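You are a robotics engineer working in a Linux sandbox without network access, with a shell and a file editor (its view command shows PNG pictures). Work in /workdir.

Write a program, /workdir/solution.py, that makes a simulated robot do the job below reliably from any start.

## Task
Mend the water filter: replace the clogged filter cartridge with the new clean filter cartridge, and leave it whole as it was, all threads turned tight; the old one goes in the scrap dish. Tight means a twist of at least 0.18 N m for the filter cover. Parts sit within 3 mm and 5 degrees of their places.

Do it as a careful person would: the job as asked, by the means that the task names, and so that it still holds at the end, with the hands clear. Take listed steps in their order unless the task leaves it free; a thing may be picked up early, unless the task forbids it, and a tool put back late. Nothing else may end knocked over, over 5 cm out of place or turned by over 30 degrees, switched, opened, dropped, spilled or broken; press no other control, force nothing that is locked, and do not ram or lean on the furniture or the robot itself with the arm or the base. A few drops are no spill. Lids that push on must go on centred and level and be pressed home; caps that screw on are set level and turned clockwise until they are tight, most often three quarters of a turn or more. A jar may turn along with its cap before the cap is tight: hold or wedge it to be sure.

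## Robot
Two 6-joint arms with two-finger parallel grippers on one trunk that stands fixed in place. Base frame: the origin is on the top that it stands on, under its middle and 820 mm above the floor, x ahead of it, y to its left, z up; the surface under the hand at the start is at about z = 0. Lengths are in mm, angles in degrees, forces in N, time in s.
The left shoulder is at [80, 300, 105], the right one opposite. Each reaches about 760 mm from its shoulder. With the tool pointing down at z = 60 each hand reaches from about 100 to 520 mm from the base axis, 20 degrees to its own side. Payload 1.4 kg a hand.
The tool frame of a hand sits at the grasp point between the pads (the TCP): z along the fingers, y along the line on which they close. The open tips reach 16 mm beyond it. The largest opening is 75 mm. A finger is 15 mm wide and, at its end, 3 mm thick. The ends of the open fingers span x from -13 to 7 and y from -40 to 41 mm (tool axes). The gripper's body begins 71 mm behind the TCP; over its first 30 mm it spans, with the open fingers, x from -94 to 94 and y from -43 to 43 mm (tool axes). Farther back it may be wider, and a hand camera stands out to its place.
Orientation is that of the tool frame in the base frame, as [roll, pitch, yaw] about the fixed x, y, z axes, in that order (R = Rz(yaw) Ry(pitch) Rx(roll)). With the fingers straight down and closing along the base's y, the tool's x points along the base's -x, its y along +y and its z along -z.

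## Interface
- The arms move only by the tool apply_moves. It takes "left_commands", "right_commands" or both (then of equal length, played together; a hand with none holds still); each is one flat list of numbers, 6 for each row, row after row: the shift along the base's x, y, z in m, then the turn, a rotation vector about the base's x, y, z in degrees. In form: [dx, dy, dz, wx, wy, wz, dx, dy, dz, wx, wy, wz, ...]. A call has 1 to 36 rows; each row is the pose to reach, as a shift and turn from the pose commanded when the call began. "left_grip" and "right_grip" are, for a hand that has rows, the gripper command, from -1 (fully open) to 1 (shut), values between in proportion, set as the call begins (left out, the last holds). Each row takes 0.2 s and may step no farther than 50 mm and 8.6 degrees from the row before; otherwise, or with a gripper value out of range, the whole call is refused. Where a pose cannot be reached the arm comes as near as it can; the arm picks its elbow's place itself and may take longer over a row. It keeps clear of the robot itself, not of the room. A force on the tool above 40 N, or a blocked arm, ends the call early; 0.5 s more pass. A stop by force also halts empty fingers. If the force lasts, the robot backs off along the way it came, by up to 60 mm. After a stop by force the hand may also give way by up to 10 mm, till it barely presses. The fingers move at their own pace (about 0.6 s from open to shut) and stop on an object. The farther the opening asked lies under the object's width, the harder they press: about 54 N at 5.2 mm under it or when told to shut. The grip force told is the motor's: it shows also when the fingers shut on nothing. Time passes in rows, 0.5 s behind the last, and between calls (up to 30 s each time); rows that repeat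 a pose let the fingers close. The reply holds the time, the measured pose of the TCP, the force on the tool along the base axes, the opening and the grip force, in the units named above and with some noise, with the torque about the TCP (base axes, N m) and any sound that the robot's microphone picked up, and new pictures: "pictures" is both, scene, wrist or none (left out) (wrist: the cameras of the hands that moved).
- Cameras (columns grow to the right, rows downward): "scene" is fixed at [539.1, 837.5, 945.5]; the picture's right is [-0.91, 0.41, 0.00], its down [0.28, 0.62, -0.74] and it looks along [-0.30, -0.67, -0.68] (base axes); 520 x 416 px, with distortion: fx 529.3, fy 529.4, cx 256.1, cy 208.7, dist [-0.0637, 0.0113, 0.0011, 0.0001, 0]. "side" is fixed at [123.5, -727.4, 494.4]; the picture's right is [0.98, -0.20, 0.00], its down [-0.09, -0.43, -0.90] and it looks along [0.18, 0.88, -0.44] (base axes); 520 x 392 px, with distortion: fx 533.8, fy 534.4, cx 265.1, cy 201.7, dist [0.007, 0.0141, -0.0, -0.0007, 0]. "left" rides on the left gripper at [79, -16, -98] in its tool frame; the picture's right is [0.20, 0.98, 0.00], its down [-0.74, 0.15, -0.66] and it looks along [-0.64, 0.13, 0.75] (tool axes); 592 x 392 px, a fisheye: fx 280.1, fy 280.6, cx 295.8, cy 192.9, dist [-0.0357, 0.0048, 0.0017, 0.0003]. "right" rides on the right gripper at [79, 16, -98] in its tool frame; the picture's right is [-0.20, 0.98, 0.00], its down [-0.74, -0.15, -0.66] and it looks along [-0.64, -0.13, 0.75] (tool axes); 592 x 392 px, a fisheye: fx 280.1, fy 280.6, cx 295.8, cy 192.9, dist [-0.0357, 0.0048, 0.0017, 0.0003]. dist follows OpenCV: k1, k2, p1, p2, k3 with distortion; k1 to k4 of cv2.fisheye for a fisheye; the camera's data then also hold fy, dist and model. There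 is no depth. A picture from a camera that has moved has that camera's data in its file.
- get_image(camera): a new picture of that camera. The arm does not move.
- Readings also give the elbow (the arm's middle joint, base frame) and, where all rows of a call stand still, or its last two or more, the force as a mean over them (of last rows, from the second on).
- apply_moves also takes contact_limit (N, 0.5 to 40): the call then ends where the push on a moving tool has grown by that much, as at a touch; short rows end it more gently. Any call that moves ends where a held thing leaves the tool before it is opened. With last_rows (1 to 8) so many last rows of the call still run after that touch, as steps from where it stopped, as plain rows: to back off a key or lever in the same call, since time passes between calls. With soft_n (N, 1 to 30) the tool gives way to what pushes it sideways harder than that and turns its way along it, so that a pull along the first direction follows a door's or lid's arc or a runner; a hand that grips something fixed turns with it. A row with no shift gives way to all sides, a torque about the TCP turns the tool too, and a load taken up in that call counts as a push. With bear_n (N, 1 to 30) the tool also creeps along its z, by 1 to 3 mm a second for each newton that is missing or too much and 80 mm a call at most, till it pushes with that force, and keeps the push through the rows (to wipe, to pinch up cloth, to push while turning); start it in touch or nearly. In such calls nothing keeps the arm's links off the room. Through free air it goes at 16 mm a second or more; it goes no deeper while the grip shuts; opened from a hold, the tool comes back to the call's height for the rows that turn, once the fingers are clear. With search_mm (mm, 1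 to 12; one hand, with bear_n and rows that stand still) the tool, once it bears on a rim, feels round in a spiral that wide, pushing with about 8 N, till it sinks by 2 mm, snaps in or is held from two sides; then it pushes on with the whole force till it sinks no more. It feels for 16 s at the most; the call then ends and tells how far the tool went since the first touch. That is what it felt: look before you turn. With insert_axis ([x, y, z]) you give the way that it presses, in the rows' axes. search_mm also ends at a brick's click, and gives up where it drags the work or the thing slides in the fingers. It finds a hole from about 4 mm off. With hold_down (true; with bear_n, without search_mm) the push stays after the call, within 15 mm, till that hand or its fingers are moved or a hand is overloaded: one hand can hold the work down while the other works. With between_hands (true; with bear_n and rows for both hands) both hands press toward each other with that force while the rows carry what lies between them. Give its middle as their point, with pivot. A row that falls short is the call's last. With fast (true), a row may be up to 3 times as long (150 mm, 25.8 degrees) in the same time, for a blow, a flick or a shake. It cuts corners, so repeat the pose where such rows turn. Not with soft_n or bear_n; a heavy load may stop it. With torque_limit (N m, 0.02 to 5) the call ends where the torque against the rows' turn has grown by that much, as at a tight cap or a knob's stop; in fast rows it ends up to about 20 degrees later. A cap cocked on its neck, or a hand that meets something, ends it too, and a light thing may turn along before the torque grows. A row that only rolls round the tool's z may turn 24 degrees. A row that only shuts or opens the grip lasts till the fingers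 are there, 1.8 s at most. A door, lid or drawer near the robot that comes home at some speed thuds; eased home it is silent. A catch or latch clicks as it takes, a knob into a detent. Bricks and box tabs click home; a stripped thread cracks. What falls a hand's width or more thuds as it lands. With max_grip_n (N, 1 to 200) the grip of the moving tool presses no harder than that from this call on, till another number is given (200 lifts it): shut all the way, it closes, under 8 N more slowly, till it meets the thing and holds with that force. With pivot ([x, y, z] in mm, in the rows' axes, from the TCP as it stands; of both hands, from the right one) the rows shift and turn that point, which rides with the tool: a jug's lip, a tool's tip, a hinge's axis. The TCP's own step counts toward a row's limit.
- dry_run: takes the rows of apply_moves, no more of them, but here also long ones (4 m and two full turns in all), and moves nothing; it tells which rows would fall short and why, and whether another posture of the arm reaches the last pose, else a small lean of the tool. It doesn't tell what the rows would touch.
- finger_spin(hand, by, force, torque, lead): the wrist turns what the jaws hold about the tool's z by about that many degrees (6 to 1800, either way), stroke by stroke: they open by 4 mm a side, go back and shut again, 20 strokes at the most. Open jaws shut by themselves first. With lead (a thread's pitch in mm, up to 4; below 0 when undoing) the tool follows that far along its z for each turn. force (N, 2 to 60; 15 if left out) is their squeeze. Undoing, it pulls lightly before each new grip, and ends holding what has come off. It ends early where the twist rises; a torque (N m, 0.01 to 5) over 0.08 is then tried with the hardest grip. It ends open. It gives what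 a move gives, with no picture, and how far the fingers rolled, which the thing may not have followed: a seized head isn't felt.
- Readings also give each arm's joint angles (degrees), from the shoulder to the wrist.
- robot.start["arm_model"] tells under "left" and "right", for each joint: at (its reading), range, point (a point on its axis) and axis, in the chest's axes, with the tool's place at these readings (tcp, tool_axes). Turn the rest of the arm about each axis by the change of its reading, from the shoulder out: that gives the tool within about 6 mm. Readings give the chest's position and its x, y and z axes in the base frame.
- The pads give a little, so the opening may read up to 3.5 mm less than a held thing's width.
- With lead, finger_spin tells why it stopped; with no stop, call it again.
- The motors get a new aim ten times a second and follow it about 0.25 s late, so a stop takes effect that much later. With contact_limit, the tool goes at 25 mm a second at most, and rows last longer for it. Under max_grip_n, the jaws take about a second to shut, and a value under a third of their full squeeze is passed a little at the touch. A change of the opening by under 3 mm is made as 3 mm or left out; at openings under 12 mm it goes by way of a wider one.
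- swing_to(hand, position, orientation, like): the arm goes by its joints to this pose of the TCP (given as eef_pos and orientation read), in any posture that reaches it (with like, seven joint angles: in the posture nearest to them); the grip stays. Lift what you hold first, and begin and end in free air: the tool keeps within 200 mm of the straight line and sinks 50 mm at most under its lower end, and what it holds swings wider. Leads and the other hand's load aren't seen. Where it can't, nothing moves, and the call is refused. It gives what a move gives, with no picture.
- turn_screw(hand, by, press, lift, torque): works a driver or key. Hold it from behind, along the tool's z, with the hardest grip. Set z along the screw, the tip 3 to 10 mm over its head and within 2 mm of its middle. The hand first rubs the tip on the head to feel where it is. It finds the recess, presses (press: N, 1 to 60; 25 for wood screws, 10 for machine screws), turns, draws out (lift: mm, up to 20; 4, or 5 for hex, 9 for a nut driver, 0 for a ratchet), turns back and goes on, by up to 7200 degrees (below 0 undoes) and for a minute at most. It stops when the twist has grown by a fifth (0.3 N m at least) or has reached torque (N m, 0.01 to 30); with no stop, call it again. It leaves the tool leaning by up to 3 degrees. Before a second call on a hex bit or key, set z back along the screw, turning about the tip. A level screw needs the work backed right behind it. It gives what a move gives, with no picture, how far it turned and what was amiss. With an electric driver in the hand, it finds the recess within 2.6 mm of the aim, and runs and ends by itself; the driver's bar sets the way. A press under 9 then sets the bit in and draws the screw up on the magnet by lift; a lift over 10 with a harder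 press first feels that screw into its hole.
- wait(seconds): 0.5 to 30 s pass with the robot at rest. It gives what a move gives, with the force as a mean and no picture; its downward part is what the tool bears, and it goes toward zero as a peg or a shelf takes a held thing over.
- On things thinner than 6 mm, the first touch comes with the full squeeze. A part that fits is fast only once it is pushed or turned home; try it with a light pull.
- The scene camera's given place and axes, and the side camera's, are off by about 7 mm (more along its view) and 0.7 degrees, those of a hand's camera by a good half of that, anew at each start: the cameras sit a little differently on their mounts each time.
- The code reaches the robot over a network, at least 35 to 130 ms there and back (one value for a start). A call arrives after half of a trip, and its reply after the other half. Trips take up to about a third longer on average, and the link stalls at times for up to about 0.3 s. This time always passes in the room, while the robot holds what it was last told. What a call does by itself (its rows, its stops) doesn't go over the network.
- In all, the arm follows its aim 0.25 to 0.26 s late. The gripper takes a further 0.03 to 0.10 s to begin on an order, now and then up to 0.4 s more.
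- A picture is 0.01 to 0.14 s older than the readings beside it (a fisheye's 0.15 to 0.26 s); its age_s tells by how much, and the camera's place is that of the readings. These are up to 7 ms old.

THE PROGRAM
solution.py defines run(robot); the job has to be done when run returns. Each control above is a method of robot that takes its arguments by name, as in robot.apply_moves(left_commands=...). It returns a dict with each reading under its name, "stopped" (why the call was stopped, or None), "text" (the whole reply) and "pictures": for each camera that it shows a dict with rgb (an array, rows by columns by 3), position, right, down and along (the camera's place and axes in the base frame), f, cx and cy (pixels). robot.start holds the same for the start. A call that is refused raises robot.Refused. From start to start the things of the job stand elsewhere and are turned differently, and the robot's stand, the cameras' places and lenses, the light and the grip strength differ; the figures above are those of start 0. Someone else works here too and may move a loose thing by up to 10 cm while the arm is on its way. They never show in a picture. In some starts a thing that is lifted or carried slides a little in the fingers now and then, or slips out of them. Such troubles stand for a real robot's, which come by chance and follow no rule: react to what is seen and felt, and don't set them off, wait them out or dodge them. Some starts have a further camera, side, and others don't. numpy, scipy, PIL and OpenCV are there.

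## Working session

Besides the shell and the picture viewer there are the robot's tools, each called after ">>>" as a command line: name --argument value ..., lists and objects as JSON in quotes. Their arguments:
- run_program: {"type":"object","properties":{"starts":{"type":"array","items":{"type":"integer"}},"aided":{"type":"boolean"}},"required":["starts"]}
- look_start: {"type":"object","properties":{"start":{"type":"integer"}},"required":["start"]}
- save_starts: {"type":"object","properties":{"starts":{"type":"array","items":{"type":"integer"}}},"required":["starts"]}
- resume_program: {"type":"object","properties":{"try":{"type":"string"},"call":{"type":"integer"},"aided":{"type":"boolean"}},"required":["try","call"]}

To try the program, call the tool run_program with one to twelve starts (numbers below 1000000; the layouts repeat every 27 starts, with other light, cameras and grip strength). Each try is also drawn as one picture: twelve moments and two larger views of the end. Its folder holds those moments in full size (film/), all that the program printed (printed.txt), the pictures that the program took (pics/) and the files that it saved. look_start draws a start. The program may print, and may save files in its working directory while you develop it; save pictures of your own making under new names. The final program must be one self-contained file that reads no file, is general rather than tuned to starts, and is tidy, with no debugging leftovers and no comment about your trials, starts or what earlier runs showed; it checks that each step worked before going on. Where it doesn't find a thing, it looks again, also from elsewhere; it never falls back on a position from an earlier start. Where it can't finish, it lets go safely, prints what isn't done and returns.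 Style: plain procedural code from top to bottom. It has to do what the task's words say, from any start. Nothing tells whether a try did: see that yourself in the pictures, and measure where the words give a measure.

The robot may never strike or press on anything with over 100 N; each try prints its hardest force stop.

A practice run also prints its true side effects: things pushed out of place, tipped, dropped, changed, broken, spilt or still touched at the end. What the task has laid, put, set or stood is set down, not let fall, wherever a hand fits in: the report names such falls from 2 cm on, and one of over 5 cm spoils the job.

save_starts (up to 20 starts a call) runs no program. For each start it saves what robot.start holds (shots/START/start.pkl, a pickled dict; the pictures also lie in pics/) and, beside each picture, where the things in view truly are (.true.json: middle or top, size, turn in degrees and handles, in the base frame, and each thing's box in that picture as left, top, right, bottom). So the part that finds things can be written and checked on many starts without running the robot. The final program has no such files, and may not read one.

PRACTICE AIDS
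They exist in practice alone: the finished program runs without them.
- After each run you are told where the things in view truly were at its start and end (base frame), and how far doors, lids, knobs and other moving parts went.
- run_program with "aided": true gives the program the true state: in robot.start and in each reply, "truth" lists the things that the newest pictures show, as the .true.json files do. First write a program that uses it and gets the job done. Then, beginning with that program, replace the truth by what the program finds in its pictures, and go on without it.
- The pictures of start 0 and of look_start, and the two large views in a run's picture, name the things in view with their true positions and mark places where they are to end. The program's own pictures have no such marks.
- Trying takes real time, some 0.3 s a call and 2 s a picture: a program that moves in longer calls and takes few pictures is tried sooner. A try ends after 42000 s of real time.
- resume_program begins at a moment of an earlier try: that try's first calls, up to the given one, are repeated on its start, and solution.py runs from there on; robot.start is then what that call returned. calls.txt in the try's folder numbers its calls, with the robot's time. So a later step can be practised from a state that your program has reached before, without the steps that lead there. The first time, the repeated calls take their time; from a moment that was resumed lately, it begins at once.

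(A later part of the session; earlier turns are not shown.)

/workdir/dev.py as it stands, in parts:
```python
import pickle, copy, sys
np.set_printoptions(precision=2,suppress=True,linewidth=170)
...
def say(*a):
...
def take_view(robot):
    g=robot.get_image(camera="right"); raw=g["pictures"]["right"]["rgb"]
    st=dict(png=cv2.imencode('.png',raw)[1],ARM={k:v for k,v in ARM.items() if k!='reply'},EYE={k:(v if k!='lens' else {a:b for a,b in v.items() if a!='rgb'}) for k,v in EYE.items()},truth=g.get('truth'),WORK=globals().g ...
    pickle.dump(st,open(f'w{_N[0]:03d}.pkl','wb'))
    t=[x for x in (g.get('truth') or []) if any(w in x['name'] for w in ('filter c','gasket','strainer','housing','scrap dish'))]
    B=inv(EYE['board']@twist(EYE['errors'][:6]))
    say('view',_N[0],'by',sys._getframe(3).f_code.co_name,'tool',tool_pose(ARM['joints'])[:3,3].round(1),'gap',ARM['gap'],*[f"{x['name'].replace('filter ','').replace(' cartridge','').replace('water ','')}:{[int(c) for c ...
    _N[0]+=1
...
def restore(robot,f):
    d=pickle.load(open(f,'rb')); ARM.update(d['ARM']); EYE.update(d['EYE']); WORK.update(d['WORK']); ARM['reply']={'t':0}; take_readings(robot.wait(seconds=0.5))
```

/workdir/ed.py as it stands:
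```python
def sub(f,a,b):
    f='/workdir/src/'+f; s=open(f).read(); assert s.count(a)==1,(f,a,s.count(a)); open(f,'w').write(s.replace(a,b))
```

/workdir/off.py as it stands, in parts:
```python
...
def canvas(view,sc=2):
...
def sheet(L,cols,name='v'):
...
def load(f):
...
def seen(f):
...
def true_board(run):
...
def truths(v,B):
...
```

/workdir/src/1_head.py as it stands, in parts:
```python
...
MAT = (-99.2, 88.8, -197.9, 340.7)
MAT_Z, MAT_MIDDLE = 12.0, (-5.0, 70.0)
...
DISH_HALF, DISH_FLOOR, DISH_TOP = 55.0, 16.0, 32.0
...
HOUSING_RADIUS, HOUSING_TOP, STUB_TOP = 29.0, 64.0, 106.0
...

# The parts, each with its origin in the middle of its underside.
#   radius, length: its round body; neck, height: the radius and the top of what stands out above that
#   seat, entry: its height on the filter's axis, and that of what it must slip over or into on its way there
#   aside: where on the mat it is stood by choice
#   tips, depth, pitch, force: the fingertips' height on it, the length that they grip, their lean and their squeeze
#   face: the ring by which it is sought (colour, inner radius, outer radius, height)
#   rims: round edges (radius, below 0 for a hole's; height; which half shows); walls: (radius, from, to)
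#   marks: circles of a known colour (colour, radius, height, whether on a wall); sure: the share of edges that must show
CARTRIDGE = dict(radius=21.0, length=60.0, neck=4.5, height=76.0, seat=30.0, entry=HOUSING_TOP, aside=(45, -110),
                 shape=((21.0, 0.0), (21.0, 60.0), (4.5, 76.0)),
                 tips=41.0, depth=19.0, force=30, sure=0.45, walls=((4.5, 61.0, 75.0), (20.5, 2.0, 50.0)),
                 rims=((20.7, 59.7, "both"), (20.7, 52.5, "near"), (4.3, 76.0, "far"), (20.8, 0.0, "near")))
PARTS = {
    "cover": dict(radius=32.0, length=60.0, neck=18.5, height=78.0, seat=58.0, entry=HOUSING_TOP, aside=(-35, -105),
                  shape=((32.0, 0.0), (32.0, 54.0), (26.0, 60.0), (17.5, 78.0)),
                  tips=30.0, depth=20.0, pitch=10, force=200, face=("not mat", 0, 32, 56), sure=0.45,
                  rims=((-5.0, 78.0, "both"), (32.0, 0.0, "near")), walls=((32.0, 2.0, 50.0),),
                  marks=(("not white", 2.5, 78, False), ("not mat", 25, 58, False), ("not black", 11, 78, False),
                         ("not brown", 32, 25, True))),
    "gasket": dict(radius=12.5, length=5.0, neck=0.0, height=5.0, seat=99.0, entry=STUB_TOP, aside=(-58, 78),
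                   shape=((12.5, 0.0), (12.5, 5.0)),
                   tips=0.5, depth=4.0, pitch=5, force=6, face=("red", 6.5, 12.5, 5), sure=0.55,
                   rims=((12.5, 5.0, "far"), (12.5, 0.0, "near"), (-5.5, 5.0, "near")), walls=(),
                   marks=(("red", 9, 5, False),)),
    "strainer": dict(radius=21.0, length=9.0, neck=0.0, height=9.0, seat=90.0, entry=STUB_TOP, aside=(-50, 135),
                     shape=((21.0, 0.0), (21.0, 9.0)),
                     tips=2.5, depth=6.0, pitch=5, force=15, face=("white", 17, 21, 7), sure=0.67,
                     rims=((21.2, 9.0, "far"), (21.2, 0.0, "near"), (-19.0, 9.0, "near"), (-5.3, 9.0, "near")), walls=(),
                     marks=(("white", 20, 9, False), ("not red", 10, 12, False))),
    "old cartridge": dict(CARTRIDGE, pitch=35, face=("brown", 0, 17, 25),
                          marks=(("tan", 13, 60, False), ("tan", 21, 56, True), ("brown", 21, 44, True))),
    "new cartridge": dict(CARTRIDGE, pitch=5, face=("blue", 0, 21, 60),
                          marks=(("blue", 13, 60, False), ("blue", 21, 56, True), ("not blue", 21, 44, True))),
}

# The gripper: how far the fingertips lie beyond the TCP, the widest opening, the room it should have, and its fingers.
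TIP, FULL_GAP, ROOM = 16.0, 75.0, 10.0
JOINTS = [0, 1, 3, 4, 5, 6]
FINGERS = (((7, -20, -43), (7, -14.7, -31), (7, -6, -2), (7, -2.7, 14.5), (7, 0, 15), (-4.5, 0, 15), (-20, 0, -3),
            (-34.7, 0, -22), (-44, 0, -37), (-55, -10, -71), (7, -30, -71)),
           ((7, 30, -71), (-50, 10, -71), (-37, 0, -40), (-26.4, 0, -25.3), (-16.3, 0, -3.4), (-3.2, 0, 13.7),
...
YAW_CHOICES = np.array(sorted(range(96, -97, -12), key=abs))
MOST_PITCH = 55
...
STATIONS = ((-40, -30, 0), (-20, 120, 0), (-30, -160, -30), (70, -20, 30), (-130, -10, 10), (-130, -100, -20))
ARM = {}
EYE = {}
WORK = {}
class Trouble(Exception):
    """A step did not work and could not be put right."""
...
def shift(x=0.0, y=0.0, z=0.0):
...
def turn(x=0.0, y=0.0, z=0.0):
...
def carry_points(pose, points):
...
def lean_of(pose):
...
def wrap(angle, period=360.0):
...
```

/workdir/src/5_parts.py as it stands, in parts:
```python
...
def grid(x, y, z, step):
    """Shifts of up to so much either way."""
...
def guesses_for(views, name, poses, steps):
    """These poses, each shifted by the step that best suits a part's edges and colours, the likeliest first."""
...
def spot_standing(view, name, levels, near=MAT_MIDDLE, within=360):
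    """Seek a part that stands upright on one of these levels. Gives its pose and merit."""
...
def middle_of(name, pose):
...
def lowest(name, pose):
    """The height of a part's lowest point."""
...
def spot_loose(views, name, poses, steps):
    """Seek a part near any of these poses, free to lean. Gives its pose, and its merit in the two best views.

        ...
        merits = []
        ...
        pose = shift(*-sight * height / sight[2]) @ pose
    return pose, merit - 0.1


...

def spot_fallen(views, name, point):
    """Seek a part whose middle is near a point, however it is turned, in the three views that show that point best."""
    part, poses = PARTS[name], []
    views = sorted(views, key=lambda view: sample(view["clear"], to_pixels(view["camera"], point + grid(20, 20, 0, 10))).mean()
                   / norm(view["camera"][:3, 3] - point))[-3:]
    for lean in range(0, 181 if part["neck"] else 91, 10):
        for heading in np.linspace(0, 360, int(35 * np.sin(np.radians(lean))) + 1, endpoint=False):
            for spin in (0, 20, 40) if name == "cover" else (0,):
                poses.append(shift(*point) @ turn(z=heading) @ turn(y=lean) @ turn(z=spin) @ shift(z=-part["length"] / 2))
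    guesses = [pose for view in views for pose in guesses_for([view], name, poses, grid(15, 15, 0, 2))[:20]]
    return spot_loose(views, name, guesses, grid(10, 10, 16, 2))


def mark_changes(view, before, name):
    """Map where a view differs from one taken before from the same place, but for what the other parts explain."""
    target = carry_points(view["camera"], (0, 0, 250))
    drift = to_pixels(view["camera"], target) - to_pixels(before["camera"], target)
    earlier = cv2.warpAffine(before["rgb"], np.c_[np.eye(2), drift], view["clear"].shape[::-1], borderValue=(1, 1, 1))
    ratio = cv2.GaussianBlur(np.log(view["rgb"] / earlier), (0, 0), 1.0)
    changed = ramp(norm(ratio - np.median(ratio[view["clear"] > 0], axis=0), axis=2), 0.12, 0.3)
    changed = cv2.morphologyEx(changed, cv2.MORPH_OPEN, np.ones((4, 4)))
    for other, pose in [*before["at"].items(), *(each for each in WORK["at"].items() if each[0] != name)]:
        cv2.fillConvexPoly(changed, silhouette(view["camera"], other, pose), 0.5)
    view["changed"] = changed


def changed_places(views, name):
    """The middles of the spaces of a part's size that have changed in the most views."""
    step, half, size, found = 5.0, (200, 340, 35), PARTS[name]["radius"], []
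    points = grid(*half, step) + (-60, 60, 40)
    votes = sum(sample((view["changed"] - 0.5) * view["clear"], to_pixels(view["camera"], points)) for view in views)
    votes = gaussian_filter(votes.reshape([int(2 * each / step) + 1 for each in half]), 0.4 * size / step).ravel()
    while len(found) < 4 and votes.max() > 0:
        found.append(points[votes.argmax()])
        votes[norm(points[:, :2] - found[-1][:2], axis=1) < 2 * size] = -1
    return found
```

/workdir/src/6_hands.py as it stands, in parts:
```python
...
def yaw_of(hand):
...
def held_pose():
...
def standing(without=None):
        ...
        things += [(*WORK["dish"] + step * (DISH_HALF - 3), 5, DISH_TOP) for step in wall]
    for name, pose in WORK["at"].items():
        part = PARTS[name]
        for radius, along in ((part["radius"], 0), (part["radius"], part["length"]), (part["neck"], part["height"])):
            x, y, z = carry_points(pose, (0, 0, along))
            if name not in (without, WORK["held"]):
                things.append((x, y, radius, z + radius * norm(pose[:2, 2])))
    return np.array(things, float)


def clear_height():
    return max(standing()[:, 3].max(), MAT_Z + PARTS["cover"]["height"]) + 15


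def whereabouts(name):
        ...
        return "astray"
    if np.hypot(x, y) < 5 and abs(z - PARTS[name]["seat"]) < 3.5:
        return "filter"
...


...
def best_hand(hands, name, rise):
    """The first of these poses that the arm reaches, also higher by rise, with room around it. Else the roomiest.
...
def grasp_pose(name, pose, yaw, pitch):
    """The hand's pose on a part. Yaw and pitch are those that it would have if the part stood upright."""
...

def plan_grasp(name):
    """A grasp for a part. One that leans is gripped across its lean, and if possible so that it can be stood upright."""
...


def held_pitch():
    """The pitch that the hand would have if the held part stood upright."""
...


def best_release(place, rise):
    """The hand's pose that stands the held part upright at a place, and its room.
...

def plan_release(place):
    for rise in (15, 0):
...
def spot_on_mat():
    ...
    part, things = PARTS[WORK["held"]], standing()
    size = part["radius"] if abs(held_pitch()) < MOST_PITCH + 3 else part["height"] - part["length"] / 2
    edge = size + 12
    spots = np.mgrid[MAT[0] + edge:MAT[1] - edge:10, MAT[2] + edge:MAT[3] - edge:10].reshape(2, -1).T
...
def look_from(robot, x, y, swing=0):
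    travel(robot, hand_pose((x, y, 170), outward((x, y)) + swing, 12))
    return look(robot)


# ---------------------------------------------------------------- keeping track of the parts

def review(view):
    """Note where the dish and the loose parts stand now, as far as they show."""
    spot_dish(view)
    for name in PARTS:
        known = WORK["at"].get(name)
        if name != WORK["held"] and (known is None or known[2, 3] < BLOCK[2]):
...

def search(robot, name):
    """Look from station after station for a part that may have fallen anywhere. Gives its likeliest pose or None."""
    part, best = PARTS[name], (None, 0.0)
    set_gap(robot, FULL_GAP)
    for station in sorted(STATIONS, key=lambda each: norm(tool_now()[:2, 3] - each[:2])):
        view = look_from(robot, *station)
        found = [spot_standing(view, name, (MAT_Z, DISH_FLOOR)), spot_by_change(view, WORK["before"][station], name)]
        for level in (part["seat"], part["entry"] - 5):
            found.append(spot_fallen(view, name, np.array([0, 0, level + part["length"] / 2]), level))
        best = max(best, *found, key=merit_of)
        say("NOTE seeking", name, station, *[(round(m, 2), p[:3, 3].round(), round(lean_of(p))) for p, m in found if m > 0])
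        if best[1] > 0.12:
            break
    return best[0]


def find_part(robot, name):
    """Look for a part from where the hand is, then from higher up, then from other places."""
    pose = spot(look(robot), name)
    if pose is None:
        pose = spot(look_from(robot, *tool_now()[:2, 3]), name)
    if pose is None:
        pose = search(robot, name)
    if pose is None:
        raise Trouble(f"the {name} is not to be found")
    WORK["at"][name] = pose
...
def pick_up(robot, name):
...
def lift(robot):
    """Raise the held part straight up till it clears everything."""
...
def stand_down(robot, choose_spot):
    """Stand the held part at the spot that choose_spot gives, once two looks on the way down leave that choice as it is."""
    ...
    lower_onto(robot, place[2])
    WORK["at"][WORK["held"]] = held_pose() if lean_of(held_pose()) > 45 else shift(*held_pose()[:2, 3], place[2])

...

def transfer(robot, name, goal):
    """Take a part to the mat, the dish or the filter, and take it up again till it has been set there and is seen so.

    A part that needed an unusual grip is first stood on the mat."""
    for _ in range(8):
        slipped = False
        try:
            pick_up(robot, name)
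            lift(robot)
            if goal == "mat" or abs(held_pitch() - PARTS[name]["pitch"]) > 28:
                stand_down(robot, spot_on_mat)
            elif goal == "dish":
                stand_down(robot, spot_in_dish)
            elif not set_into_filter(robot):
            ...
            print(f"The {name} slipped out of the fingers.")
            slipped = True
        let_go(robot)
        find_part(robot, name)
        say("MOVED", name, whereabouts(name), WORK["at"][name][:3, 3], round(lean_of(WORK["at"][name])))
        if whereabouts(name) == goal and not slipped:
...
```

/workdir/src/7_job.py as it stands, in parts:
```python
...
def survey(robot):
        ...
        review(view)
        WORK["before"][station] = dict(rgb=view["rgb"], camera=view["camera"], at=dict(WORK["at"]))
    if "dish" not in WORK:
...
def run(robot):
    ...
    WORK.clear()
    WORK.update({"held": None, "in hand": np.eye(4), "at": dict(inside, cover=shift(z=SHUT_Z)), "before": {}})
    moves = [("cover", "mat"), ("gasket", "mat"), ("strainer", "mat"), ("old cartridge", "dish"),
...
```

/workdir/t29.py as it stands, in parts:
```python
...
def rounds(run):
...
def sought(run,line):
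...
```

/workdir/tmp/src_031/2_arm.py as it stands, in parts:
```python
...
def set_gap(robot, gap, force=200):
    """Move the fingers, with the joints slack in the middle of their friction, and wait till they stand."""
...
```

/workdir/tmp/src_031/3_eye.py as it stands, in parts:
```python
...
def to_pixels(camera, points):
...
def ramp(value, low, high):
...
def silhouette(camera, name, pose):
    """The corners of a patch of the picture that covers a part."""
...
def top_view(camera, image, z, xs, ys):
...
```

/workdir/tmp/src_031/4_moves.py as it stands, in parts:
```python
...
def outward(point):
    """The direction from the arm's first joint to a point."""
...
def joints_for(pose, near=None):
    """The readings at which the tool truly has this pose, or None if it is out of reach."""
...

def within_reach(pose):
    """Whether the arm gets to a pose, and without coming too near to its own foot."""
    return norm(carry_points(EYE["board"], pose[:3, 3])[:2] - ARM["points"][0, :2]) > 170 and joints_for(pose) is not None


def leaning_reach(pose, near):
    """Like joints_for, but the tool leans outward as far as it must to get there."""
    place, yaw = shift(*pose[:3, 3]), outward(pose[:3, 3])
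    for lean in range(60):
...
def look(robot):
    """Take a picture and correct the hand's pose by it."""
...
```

View /workdir/tmp/v.png

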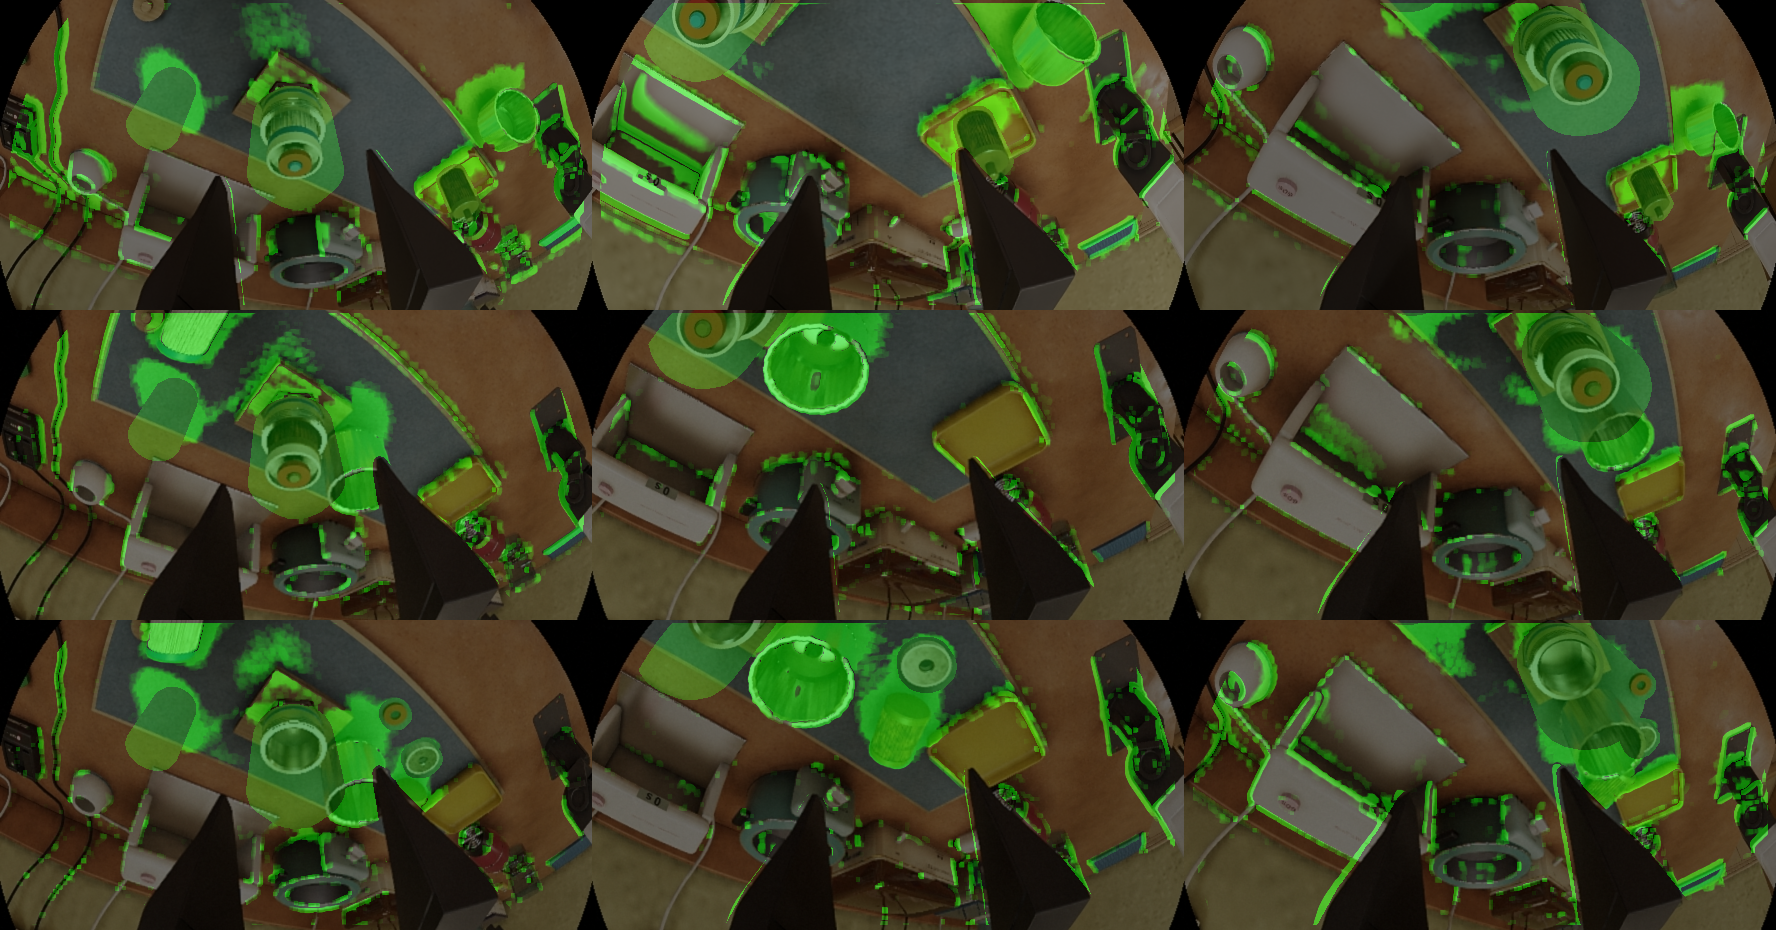

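```bash
cd /workdir && python3 - <<'E'
import glob,re,numpy as np
np.set_printoptions(precision=1,suppress=True,linewidth=200)
for n in ('gasket','strainer','new cartridge','cover'):
    Z=[np.array(m.split(),float) for d in glob.glob('runs/023_*/log.txt')+glob.glob('runs/031_*/log.txt') for m in re.findall(r'MOVED '+n+r' filter \[([^]]*)\]',open(d).read())]
    Z=np.array(Z); print(n,np.sort(Z[:,2]),np.sort(np.hypot(Z[:,0],Z[:,1]))[-5:])
E
python3 - <<'E'
from ed import sub
s=open('/workdir/src/5_parts.py').read()
a=s.index('def spot_fallen'); 
s=s[:a]+'''def spot_fallen(views, name, point):
    """Seek a part whose middle is near a point, however it is turned."""
    part, poses = PARTS[name], []
    for lean in range(0, 181 if part["neck"] else 91, 10):
        for heading in np.linspace(0, 360, int(35 * np.sin(np.radians(lean))) + 1, endpoint=False):
            for spin in (0, 30) if name == "cover" else (0,):
                poses.append(shift(*point) @ turn(z=heading) @ turn(y=lean) @ turn(z=spin) @ shift(z=-part["length"] / 2))
    guesses = [pose for view in views for pose in guesses_for([view], name, poses, grid(24, 24, 0, 2))[:20]]
    return spot_loose(views, name, guesses, grid(10, 10, 16, 2))


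def changes_in(view, before, name):
    """Map where a view differs from an earlier one from that place, but for soft shadows and the other parts."""
    target = carry_points(view["camera"], (0, 0, 250))
    drift = to_pixels(view["camera"], target) - to_pixels(before["camera"], target)
    earlier = cv2.warpAffine(before["rgb"], np.c_[np.eye(2), drift], view["clear"].shape[::-1], borderValue=(1, 1, 1))
    ratio = cv2.GaussianBlur(np.log(view["rgb"] / earlier), (0, 0), 1.0)
    ratio -= np.median(ratio[view["clear"] > 0], axis=0)
    changed = ramp(np.ptp(ratio, axis=2) + 0.3 * np.abs(ratio.mean(axis=2)), 0.12, 0.28)
    changed = cv2.morphologyEx(changed, cv2.MORPH_OPEN, np.ones((4, 4))) - 0.3
    for other, pose in [*before["at"].items(), *(each for each in WORK["at"].items() if each[0] != name)]:
        cv2.fillConvexPoly(changed, silhouette(view["camera"], other, pose), 0)
    return changed * view["clear"]


def changed_places(views, name):
    """The points where a part would best explain what has changed in the stations' views, the likeliest first."""
    size, step, found = PARTS[name]["radius"], 3.0, []
    xs, ys = np.arange(MAT[0] - 160, MAT[1] + 60, step), np.arange(MAT[2] - 80, MAT[3] + 30, step)
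    z = MAT_Z + min(size, PARTS[name]["length"])
    votes = sum(top_view(view["camera"], changes_in(view, before, name), z, xs, ys)
                for view, before in zip(views, WORK["before"]))
    votes = gaussian_filter(votes, 0.6 * size / step)
    while len(found) < 5 and votes.max() > 0:
        row, column = np.unravel_index(votes.argmax(), votes.shape)
        found.append((xs[row], ys[column], z))
        votes[np.hypot(xs[:, None] - xs[row], ys - ys[column]) < size + 20] = 0
    return found
'''
open('/workdir/src/5_parts.py','w').write(s)
sub('5_parts.py','''    return pose, merit - 0.1
''','''    return pose, merit - 0.1 if height > -8 else -1.0
''')
E
cat > t30.py <<'E'
from t29 import *
L=[]
for run,k in (('031_start2703',0),('030_start40',0),('030_start40',-1)):
    run='runs/'+run; R,l=rounds(run)[k]; name=sought(run,l); B=true_board(run); T={}
    views=[seen(f'{run}/w{R[st]:03d}.pkl') for st in STATIONS]; WORK['before']=[WORK['before'][s] for s in STATIONS]
    for v in views: T.update(truths(v,B))
    print(name,T[name][0],np.array(changed_places(views,name))[:,:2].round().tolist())
    for k in (0,1,3):
        v=views[k]; im=canvas(v,1)[:310].astype(float); c=changes_in(v,WORK['before'][k],name)[:310]+0.3; im=im*0.5; im[...,1]+=120*c; L.append(im.astype(np.uint8))
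sheet(L,3)
E
python3 t30.py
```

```text
gasket [ 98.9  99.4  99.5  99.6  99.6  99.6  99.7  99.7  99.7  99.8  99.8  99.9  99.9  99.9  99.9 100.  100.  100.1 100.1 100.1 100.2 100.3 102. ] [1.9 2.  2.1 2.2 4. ]
strainer [89.7 89.7 89.8 89.8 89.9 90.  90.  90.  90.  90.1 90.1 90.1 90.1 90.1 90.2 90.2 90.2 90.3 90.4 90.4 90.5 90.9] [1.5 1.6 1.6 1.6 1.8]
new cartridge [30.2 30.3 30.4 30.6 30.6 30.7 30.8 30.8 30.8 30.9 30.9 30.9 30.9 30.9 31.  31.  31.  31.  31.1 31.1 31.1 31.3] [1.6 1.6 1.6 1.7 2. ]
cover [59.1 59.3 59.3 59.3 59.4 59.4 59.4 59.5 59.5 59.5 59.5 59.6 59.6 59.6 59.7 59.7 59.9 59.9 60.  60.1 60.2] [0.8 0.8 0.8 1.  1. ]
cover [-150.24  203.82   35.  ] [[-148.0, 184.0], [-175.0, 229.0], [-136.0, 133.0], [-187.0, 148.0], [-97.0, 196.0]]
cover [-4.94 71.08 51.  ] [[14.0, 97.0], [-43.0, -125.0], [-13.0, 52.0], [53.0, 133.0], [41.0, 52.0]]
old cartridge [ 18.76 183.74  33.  ] [[-7.0, 175.0], [-28.0, -131.0], [23.0, 115.0], [-7.0, 64.0], [29.0, 196.0]]
```

```bash
cd /workdir && python3 - <<'E'
from ed import sub
def cut(f,a,b,new):
    s=open('/workdir/src/'+f).read(); i=s.index(a); j=s.index(b,i); open('/workdir/src/'+f,'w').write(s[:i]+new+s[j:])
cut('1_head.py','# The parts, each with','# The gripper:','''# The parts, each with its origin in the middle of its underside.
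#   radius, length: its round body; neck, height: the radius and the top of what stands out above that
#   shape: the corners (radius, height) that it can rest on
#   seat, entry: its height on the filter's axis, and that of what it must slip over or into on its way there
#   play: how far off its seat it may seem when it sits there; aside: where on the mat it is stood by choice
#   tips, depth, pitch, force: the fingertips' height on it, the length that they grip, their lean and their squeeze
#   slant: the most pitch at which the hand can stand it on the mat; rocks: the most lean from which it rights itself
#   face: the ring by which it is sought (colour, inner radius, outer radius, height)
#   rims: round edges (radius, below 0 for a hole's; height; which half shows); walls: (radius, from, to)
#   marks: circles of a known colour (colour, radius, height, whether on a wall); sure: the share of edges that must show
CARTRIDGE = dict(radius=21.0, length=60.0, neck=4.5, height=76.0, shape=((21.0, 0.0), (21.0, 60.0), (4.5, 76.0)),
                 seat=30.0, entry=HOUSING_TOP, play=3.0, aside=(45, -110),
                 tips=41.0, depth=19.0, force=30, slant=56, rocks=23,
                 rims=((20.7, 59.7, "both"), (20.7, 52.5, "near"), (4.3, 76.0, "far"), (20.8, 0.0, "near")),
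                 walls=((4.5, 61.0, 75.0), (20.5, 2.0, 50.0)), sure=0.45)
DISC = dict(neck=0.0, entry=STUB_TOP, play=2.3, pitch=5, slant=32, rocks=60, walls=())
PARTS = {
    "cover": dict(radius=32.0, length=60.0, neck=18.5, height=78.0, shape=((32.0, 0.0), (32.0, 55.0), (17.5, 78.0)),
                  seat=58.0, entry=HOUSING_TOP, play=3.5, aside=(-35, -105),
                  tips=30.0, depth=20.0, pitch=10, force=200, slant=56, rocks=23,
                  face=("not mat", 0, 32, 56), rims=((-5.0, 78.0, "both"), (32.0, 0.0, "near")),
                  walls=((32.0, 2.0, 50.0),), sure=0.45,
                  marks=(("not white", 2.5, 78, False), ("not mat", 25, 58, False), ("not black", 11, 78, False),
                         ("not brown", 32, 25, True))),
    "gasket": dict(DISC, radius=12.5, length=5.0, height=5.0, shape=((12.5, 0.0), (12.5, 5.0)),
                   seat=99.0, aside=(-58, 78), tips=0.5, depth=4.0, force=6, face=("red", 6.5, 12.5, 5),
                   rims=((12.5, 5.0, "far"), (12.5, 0.0, "near"), (-5.5, 5.0, "near")),
                   sure=0.55, marks=(("red", 9, 5, False), ("red", 12.5, 2.5, True))),
    "strainer": dict(DISC, radius=21.0, length=9.0, height=9.0, shape=((21.0, 0.0), (21.0, 9.0)),
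                     seat=90.0, aside=(-50, 135), tips=2.5, depth=6.0, force=15, face=("white", 17, 21, 7),
                     rims=((21.2, 9.0, "far"), (21.2, 0.0, "near"), (-19.0, 9.0, "near"), (-5.3, 9.0, "near")),
                     sure=0.67, marks=(("white", 20, 9, False), ("not red", 10, 12, False))),
    "old cartridge": dict(CARTRIDGE, pitch=35, face=("brown", 0, 17, 25),
                          marks=(("tan", 13, 60, False), ("tan", 21, 56, True), ("tan", 2, 69, True),
                                 ("brown", 21, 44, True))),
    "new cartridge": dict(CARTRIDGE, pitch=5, face=("blue", 0, 21, 60),
                          marks=(("blue", 13, 60, False), ("blue", 21, 56, True), ("blue", 2, 69, True),
                                 ("not blue", 21, 44, True))),
}

''')
sub('1_head.py',''', marks=(("red", 9, 5, False), ("red", 12.5, 2.5, True))),''',''', marks=(("red", 9, 5, False),)),''')
sub('6_hands.py','''    if np.hypot(x, y) < 5 and abs(z - PARTS[name]["seat"]) < 3.5:''','''    if np.hypot(x, y) < 3.5 and abs(z - PARTS[name]["seat"]) < PARTS[name]["play"]:''')
cut('6_hands.py','    for name, pose in WORK["at"].items():\n        part = PARTS[name]\n        for radius, along','    return np.array(things','''    for name, pose in WORK["at"].items():
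        for radius, along in PARTS[name]["shape"] if name not in (without, WORK["held"]) else ():
            x, y, z = carry_points(pose, (0, 0, along))
            things.append((x, y, radius, z + radius * norm(pose[:2, 2])))
''')
sub('6_hands.py','''PARTS["cover"]["height"]) + 15''','''PARTS["cover"]["height"]) + 25''')
cut('6_hands.py','def plan_grasp','def held_pitch','''def slanting_grasps(name, pose):
    """Grasps for a part that leans, the best first: across its lean, and with little pitch now and once it stands."""
    heading, found = np.degrees(np.arctan2(pose[1, 2], pose[0, 2])), []
    for yaw in heading + np.arange(0, 360, 15):
        for pitch in range(-180, 180, 4):
            hand = grasp_pose(name, pose, yaw, pitch)
            lean, skew = 180 - lean_of(hand), abs(hand[2, 1])
            swing = abs(wrap(yaw_of(hand) - outward(pose[:3, 3])))
            if lean < MOST_PITCH and skew < 0.4 and swing < 120:
                found.append((hand, max(abs(pitch), lean) + 100 * skew + 0.05 * swing))
    return [hand for hand, _ in sorted(found, key=merit_of)]


def plan_grasp(name):
    pose, pitches = WORK["at"][name], range(PARTS[name]["pitch"], MOST_PITCH, 6)
    hands = (grasp_pose(name, pose, outward(pose[:3, 3]) + yaw, pitch) for pitch in pitches for yaw in YAW_CHOICES)
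    grasp, room = best_hand(slanting_grasps(name, pose) if lean_of(pose) > 5 else hands, name, 25)
    if room < -4:
        raise Trouble(f"the {name} is out of reach")
    return grasp


''')
cut('6_hands.py','def best_release','def plan_release','''def release_lean():
    """The lean at which the held part is put down: none, one that it rights itself from, or else on its side."""
    part = PARTS[WORK["held"]]
    lean = max(abs(held_pitch()) - part["slant"], 0)
    return lean if lean < part["rocks"] else 90


def best_release(place, rise):
    """The hand's pose that puts the held part down at a place, and its room.

    One that is laid on its side gets its top turned towards the arm as far as may be, ready for a better grip."""
    name, side = WORK["held"], np.sign(held_pitch())
    stance = turn(y=side * release_lean()) @ shift(z=-PARTS[name]["length"] / 2)
    hand = shift(z=-lowest(name, stance)) @ stance @ turn(z=-yaw_of(inv(WORK["in hand"]))) @ inv(WORK["in hand"])
    yaws = YAW_CHOICES[::-1] if side * release_lean() == 90 else YAW_CHOICES
    return best_hand((shift(*place) @ turn(z=outward(place) + yaw) @ hand for yaw in yaws), name, rise)


''')
sub('6_hands.py','''    size = part["radius"] if abs(held_pitch()) < MOST_PITCH + 3 else part["height"] - part["length"] / 2
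''','''    size = part["radius"] + part["length"] / 2 * np.sin(np.radians(release_lean()))
''')
sub('6_hands.py','''    WORK["at"][WORK["held"]] = held_pose() if lean_of(held_pose()) > 45 else shift(*held_pose()[:2, 3], place[2])''','''    WORK["at"][WORK["held"]] = held_pose() if release_lean() == 90 else shift(*held_pose()[:2, 3], place[2])''')
cut('6_hands.py','def search','def find_part','''def search(robot, name):
    """Look over the board for a part that may have fallen anywhere, and then closely at each likely place.

    Gives its likeliest pose or None."""
    part, views, best = PARTS[name], [], (None, 0.0)
    set_gap(robot, FULL_GAP)
    for station in STATIONS:
        views.append(look_from(robot, *station))
        pose, merit = spot_standing(views[-1], name, (MAT_Z, DISH_FLOOR))
        if merit > 0.15:
            return pose
    places = changed_places(views, name)
    was_near = name in WORK["at"] and norm(WORK["at"][name][:2, 3]) < 2 * HOUSING_RADIUS
    places.insert(0 if was_near else 2, (0, 0, (part["seat"] + part["entry"] + part["length"]) / 2))
    for place in places:
        views = [look_at(robot, place, swing) for swing in (60, -60, 0)]
        found = spot_fallen(views, name, place)
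        say("NOTE seeking", name, np.array(place), round(found[1], 2), middle_of(name, found[0])[:3, 3].round(), round(lean_of(found[0])))
        best = max(best, found, key=merit_of)
        if best[1] > 0.1:
            break
    return best[0]


''')
sub('6_hands.py','''    return look(robot)


# ----''','''    return look(robot)


def look_at(robot, point, swing):
    """Look down on a point with the hand turned by swing from its easiest direction."""
    x, y, _ = point - carry_points(turn(z=outward(point) + swing), (45, 0, 0))
    return look_from(robot, x, y, swing)


# ----''')
sub('7_job.py','''        WORK["before"][station] = dict(rgb=view["rgb"], camera=view["camera"], at=dict(WORK["at"]))''','''        WORK["before"].append(dict(rgb=view["rgb"], camera=view["camera"], at=dict(WORK["at"])))''')
sub('7_job.py','"before": {}','"before": []')
cut('4_moves.py','def within_reach','def leaning_reach','''def within_reach(pose):
    """Whether the arm gets to a pose, with some turn of the wrist to spare and not too near to its own foot."""
    joints = joints_for(pose)
    spare = joints is not None and abs(joints[5]) < ARM["range"][5, 1] - 8
    return spare and norm(carry_points(EYE["board"], pose[:3, 3])[:2] - ARM["points"][0, :2]) > 170


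''')
cut('6_hands.py','def transfer','            elif goal == "dish"','''def transfer(robot, name, goal):
    """Take a part to the mat, the dish or the filter, and take it up again till it has been set there and is seen so.

    A part that needed an unusual grip is first stood on the mat, and only from there does one go into the filter."""
    for _ in range(10):
        slipped = False
        try:
            pick_up(robot, name)
            lift(robot)
            awkward = abs(held_pitch() - PARTS[name]["pitch"]) > 28 or release_lean() > 0
            if goal == "mat" or awkward or (goal == "filter" and whereabouts(name) != "mat"):
                stand_down(robot, spot_on_mat)
''')
sub('6_hands.py','''            slipped = True
''','''            slipped = True
            if norm((held_pose() - WORK["at"][name])[:2, 3]) > 15:
                WORK["at"][name] = shift(*held_pose()[:2, 3], MAT_Z)
''')
E
sed -i 's/"before": {}/"before": []/' drill.py; sed -i "s/WORK=globals().get('WORK'),call/WORK={k:v for k,v in WORK.items() if k!='before' or sys._getframe(4).f_code.co_name=='search'},call/" dev.py; grep -n "st=dict" dev.py; du -sh runs/* | tail -3; df -h . | tail -1; cat t9.py t14.py t15.py
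```

```text
9:    st=dict(png=cv2.imencode('.png',raw)[1],ARM={k:v for k,v in ARM.items() if k!='reply'},EYE={k:(v if k!='lens' else {a:b for a,b in v.items() if a!='rgb'}) for k,v in EYE.items()},truth=g.get('truth'),WORK={k:v for k,v in WORK.items() if k!='before' or sys._getframe(4).f_code.co_name=='search'},call=_C[0])
2.5G	runs/031_start2710
2.6G	runs/031_start2711
39M	runs/032_start2704
/dev/vda        252G   43G   39G  53% /
from off import *
from multiprocessing import Pool
def one(run):
    out=[]
    if "start23" in run: return out
    B=true_board(run)
    F=sorted(glob.glob(run+'/w*.pkl'))
    for f in F[1:4]+F[13:56:2]:
        v=seen(f); T=truths(v,B); WORK.setdefault('dish',np.array([-43,272.]))
        for n in PARTS:
            if n==WORK['held']: continue
            p,m=spot_standing(v,n,(MAT_Z,BLOCK[2],DISH_FLOOR,0))
            t=T.get(n); low=t is not None and t[1]['foot_top_z'][0]<20
            if low:
                P=shift(*t[0][:2],t[1]['foot_top_z'][0]); vis=sample(v['open'],to_pixels(v['camera'],carry_points(P,part_outline(n,P,v['camera'])[0]))).mean(); d=norm(t[0]-v['camera'][:3,3])
            if p is not None and not (low and norm(p[:2,3]-t[0][:2])<8): out.append(('FALSE',n,f[9:],p[:3,3],round(m,2),t and t[0]))
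            elif low and vis>0.9 and d<280:
                if p is None: q=spot_at(v,n,P); out.append(('MISS',n,f[9:],round(d),round(q[1],2),np.array(v['debug'])))
                else: out.append(('hit',n,m))
            if t is not None and not low and n in WORK['at'] and max(WORK['at'][k][2,3] for k in WORK['at'] if k!=WORK['held'])==WORK['at'][n][2,3] and WORK['at']['cover'][2,3]<20 and not WORK['held'] and norm(tool_now()[:2,3])<15:
                out.append(('axis',n,spot_at(v,n,WORK['at'][n],2)[1]))
    return out
R=sum(Pool(2).map(one,sorted(glob.glob('runs/02[39]_start*'))),[])
for r in R:
    if r[0] in('FALSE','MISS'): print(*r)
for k in ('hit','axis'):
  for n in PARTS:
    m=[r[2] for r in R if r[0]==k and r[1]==n]
    if m: print(k,n,len(m),np.percentile(m,[0,10,50]))
from off import *
import off
from multiprocessing import Pool
off.say=lambda *a:None
def setup(n):
    begin(n); T={}
    for f in glob.glob(f'shots/{n}/pics/*.true.json'):
        for x in json.load(open(f))['things']: T[x['name']]=x
    c=T['filter cover']; EYE['board']=shift(*c['centre'][:2])@turn(z=c['yaw']+90)
    WORK.clear(); WORK.update({'held':None,'in hand':np.eye(4),'dish':np.array([-43,272.]),'at':{k:shift(z=PARTS[k]['seat']) for k in PARTS}})
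    WORK['at']['new cartridge']=shift(50,-109,12); return c
def one(n):
    c=setup(n); s=f"{n} {c['centre'][:2]}"; t=time.time()
    for name,goal in [("cover", "mat"), ("gasket", "mat"), ("strainer", "mat"), ("old cartridge", "dish"),("new cartridge", "filter"), ("strainer", "filter"), ("gasket", "filter"),('cover','filter')]:
        try:
            g=plan_grasp(name); r=room_for(g,name); dy=wrap(yaw_of(g)-outward(WORK['at'][name][:3,3])); WORK['held']=name; WORK['in hand']=inv(g)@WORK['at'][name]
            p=spot_on_mat() if goal=='mat' else spot_in_dish() if goal=='dish' else np.array([0,0,PARTS[name]['seat']])
            h,r2=best_release(p,15); WORK['at'][name]=shift(*p); WORK['held']=None
            s+=f" |{name[:3]} "+(f"{p[0]:.0f},{p[1]:.0f} r{r2:.0f} y{wrap(yaw_of(h)-outward(p)):.0f}" if goal!='filter' else f"p{180-lean_of(g):.0f} r{r:.0f} y{dy:.0f}")
        except Trouble as e: s+=f' TROUBLE {e}'; break
    return s+f' {time.time()-t:.0f}s'
if __name__=='__main__':
    for s in Pool(2).map(one,range(27)): print(s)
from t14 import *
import t14
_s=t14.setup
def job(k):
    rng=np.random.default_rng(k)
    def st(n):
        c=_s(n)
        while True:
            p=np.array([50,-109])+rng.uniform(-100,100,2)
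            if norm(p-[50,-109])<100 and p[0]<70 and p[1]>-180 and norm(p)>75 and all(norm(p-q[:2])>q[2]+22 for q in np.array(PEGS)): break
        WORK['at']['new cartridge']=shift(*p,12); c['centre']=[round(v) for v in p]; return c
    t14.setup=st
    return one([5,4,23,12,21,0][k%6])
for s in Pool(2).map(job,range(18)): print(s)
```

```bash
cd /workdir && python3 - <<'E'
s=open('dev.py').read()
s=s.replace("if k!='before' or sys._getframe(4).f_code.co_name=='search'}","if k!='before'}")
s=s.replace("    pickle.dump(st,open(f'w{_N[0]:03d}.pkl','wb'))\n","    pickle.dump(st,open(f'w{_N[0]:03d}.pkl','wb'))\n    if len(WORK.get('before',[]))==len(STATIONS) and not os.path.exists('before.pkl'): pickle.dump(WORK['before'],open('before.pkl','wb'))\n")
s=s.replace("import pickle, copy, sys","import pickle, copy, sys, os")
s=s.replace("WORK.update(d['WORK']); ARM","WORK.update(d['WORK']); WORK['before']=pickle.load(open(os.path.dirname(f)+'/before.pkl','rb')); ARM")
open('dev.py','w').write(s)
import glob,pickle,os
for d in glob.glob('runs/03[012]_*'):
    for f in sorted(glob.glob(d+'/w*.pkl'))[::-1]:
        x=pickle.load(open(f,'rb')); b=x['WORK'].pop('before',None)
        if b is None: continue
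        if len(b)==6 and not os.path.exists(d+'/before.pkl'): pickle.dump(list(b.values()),open(d+'/before.pkl','wb'))
        pickle.dump(x,open(f,'wb'))
E
df -h . | tail -1; sed -i 's/(MAT_Z,BLOCK\[2\],DISH_FLOOR,0)/(MAT_Z,BLOCK[2],DISH_FLOOR)/; s/runs\/02\[39\]_start\*/runs\/0[23][13]_start2*/' t9.py; cat t19.py; timeout 400 python3 t14.py | cut -c1-230 | sed -n '1,27p' | awk 'NR%4==1'
```

```text
/dev/vda        252G  5.3G   76G   7% /
from off import *
import off
from multiprocessing import Pool
import re
def one(run):
    out=[]
    for n in re.findall(r'view (\d+) by check_hold',open(run+'/log.txt').read()):
        f=f'{run}/w{int(n):03d}.pkl'; v=seen(f)
        off.look=lambda r:v
        L=[]; off.say=lambda *a:L.append(a)
        t=time.time(); check_hold(None); t=time.time()-t
        tilt=[x.get('tilt') for x in v['truth'] if TN.get(x['name'])==WORK['held']]
        out.append((f[5:],WORK['held'],L,tilt,round(lean_of(held_pose()),1),t,v['share']))
    return out
R=sum(Pool(2).map(one,sorted(glob.glob('runs/02[23]_start*'))),[])
for f,n,L,tilt,lean,t,sh in R:
    if len(L)>1 or L[0][3]<0 or (tilt and tilt[0] is not None and abs(tilt[0]-lean)>4): print(f,n,L[-1][2:] if len(L)>1 else ('low',L[0][3],L[0][5]),'true',tilt,'fit',lean)
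print(len(R),np.mean([r[5] for r in R]),np.percentile([r[6][0]/r[6][1] for r in R],[0,5,50]))
0 [303.0, -89.0] |cov -25,-104 r13 y-24 |gas -55,77 r12 y0 |str -46,135 r23 y0 |old -43,272 r53 y0 |new p5 r25 y0 |str p5 r19 y0 |gas p5 r12 y0 |cov p10 r14 y-12 0s
4 [303.0, -20.0] |cov -25,-104 r12 y-24 |gas -55,77 r12 y0 |str -46,135 r23 y0 |old -43,272 r53 y0 |new p5 r24 y0 |str p5 r18 y0 |gas p5 r12 y0 |cov p10 r10 y12 0s
8 [304.0, -44.0] |cov -25,-104 r11 y-12 |gas -55,77 r11 y0 |str -46,135 r23 y0 |old -43,272 r53 y0 |new p5 r27 y0 |str p5 r18 y0 |gas p5 r11 y0 |cov p10 r19 y-12 0s
12 [240.0, -51.0] |cov -25,-104 r10 y24 |gas -55,77 r12 y0 |str -46,135 r21 y0 |old -43,272 r53 y0 |new p5 r19 y0 |str p5 r21 y0 |gas p5 r12 y0 |cov p10 r10 y0 0s
16 [306.0, -94.0] |cov -25,-104 r13 y-24 |gas -55,77 r12 y0 |str -46,135 r23 y0 |old -43,272 r53 y0 |new p5 r25 y0 |str p5 r19 y0 |gas p5 r12 y0 |cov p10 r14 y-12 0s
20 [310.0, -69.0] |cov -25,-104 r11 y-12 |gas -55,77 r11 y0 |str -46,135 r23 y0 |old -43,272 r53 y0 |new p5 r27 y0 |str p5 r18 y0 |gas p5 r11 y0 |cov p10 r19 y-12 0s
24 [293.0, -83.0] |cov -25,-104 r12 y-24 |gas -55,77 r13 y0 |str -46,135 r23 y0 |old -43,272 r53 y0 |new p5 r24 y0 |str p5 r20 y0 |gas p5 r13 y0 |cov p10 r10 y12 0s
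```

```bash
cd /workdir && sed -i "s/runs\/0\[23\]\[13\]_start2\*/runs\/031_start*/" t9.py && timeout 570 python3 t9.py | cut -c1-150 | tail -50
```

```text
FALSE gasket start2701/w025.pkl [98.44 89.64 12.  ] 0.02 [  0.   0. 102.]
MISS new cartridge start2702/w013.pkl 252 -0.15 [0.44 0.47]
MISS new cartridge start2702/w015.pkl 253 -0.12 [0.33 0.49]
MISS new cartridge start2702/w017.pkl 254 -0.24 [0.21 0.45]
MISS new cartridge start2702/w019.pkl 255 -1.6 [0.37 0.18]
FALSE old cartridge start2702/w053.pkl [-39.85 286.35  16.  ] 0.05 [-40.99 274.32  54.  ]
FALSE old cartridge start2702/w055.pkl [-39.42 288.92  16.  ] 0.06 [-40.99 274.32  54.  ]
FALSE gasket start2703/w025.pkl [97.68 88.85 12.  ] 0.02 [ -0.02  -1.   102.  ]
MISS old cartridge start2703/w043.pkl 164 0.41 [0.86 0.89]
FALSE old cartridge start2703/w049.pkl [-43.   247.64  16.  ] 0.06 [-42.18 259.83  54.  ]
FALSE old cartridge start2703/w051.pkl [-41.08 276.17  16.  ] 0.07 [-42.18 259.83  54.  ]
MISS gasket start2704/w035.pkl 253 -0.93 [0.22 0.31]
FALSE gasket start2704/w039.pkl [-63.12  77.8   12.  ] 0.02 [-59.01  69.56  24.  ]
MISS gasket start2704/w041.pkl 166 -1.23 [0.21 0.25]
MISS gasket start2704/w047.pkl 160 -0.34 [0.21 0.6 ]
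MISS gasket start2704/w049.pkl 251 -0.93 [0.2  0.31]
FALSE cover start2705/w039.pkl [-73.62  97.44  12.  ] 0.01 [ -28.75 -105.65   51.  ]
MISS old cartridge start2705/w043.pkl 163 0.39 [0.84 0.76]
FALSE gasket start2706/w025.pkl [85.76 74.58 12.  ] 0.1 [  0.01  -1.   102.  ]
MISS new cartridge start2707/w013.pkl 251 -0.04 [0.41 0.51]
MISS new cartridge start2707/w015.pkl 252 -0.18 [0.27 0.5 ]
MISS new cartridge start2707/w017.pkl 253 -1.42 [0.37 0.22]
MISS new cartridge start2707/w019.pkl 253 -0.75 [0.41 0.35]
FALSE cover start2707/w051.pkl [ -6.94 -35.57  22.7 ] 0.01 [ -25.68 -106.04   51.  ]
FALSE old cartridge start2707/w053.pkl [-42.16 259.52  16.  ] 0.08 [-41.01 272.29  54.  ]
FALSE old cartridge start2707/w055.pkl [-42.5  259.31  16.  ] 0.09 [-41.01 272.29  54.  ]
MISS new cartridge start2708/w013.pkl 245 -0.09 [0.36 0.54]
MISS new cartridge start2708/w015.pkl 247 -0.04 [0.41 0.5 ]
MISS new cartridge start2708/w017.pkl 249 -0.61 [0.31 0.38]
MISS new cartridge start2708/w019.pkl 249 -0.25 [0.2 0.6]
FALSE old cartridge start2708/w051.pkl [-38.27 300.45  16.  ] 0.0 [-40.   282.23  54.  ]
FALSE old cartridge start2708/w055.pkl [-38.6  298.99  16.  ] 0.02 [-40.   282.23  54.  ]
FALSE gasket start2709/w023.pkl [67.68 58.22 12.  ] 0.01 [  0.99   0.12 102.  ]
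FALSE old cartridge start2709/w051.pkl [-42.18 259.    16.  ] 0.15 [-42.24 273.94  54.  ]
FALSE cover start2710/w047.pkl [ -7.18 -33.93  22.7 ] 0.01 [ -26.73 -106.17   51.  ]
FALSE old cartridge start2710/w051.pkl [-41.14 300.18  16.  ] 0.08 [-42.55 284.51  54.  ]
MISS new cartridge start2711/w017.pkl 256 -0.14 [0.31 0.52]
FALSE old cartridge start2711/w049.pkl [-43.06 247.9   16.  ] 0.11 [-41.5  258.97  54.  ]
FALSE old cartridge start2711/w051.pkl [-42.69 247.66  16.  ] 0.06 [-41.5  258.97  54.  ]
hit cover 15 [0.08 0.11 0.15]
hit gasket 92 [0.32 0.41 0.45]
hit strainer 48 [0.15 0.19 0.27]
hit old cartridge 5 [0.22 0.26 0.37]
hit new cartridge 96 [0.01 0.16 0.39]
axis gasket 1 [-0.16 -0.16 -0.16]
axis old cartridge 1 [0.29 0.29 0.29]
axis new cartridge 4 [0.38 0.4  0.44]
```

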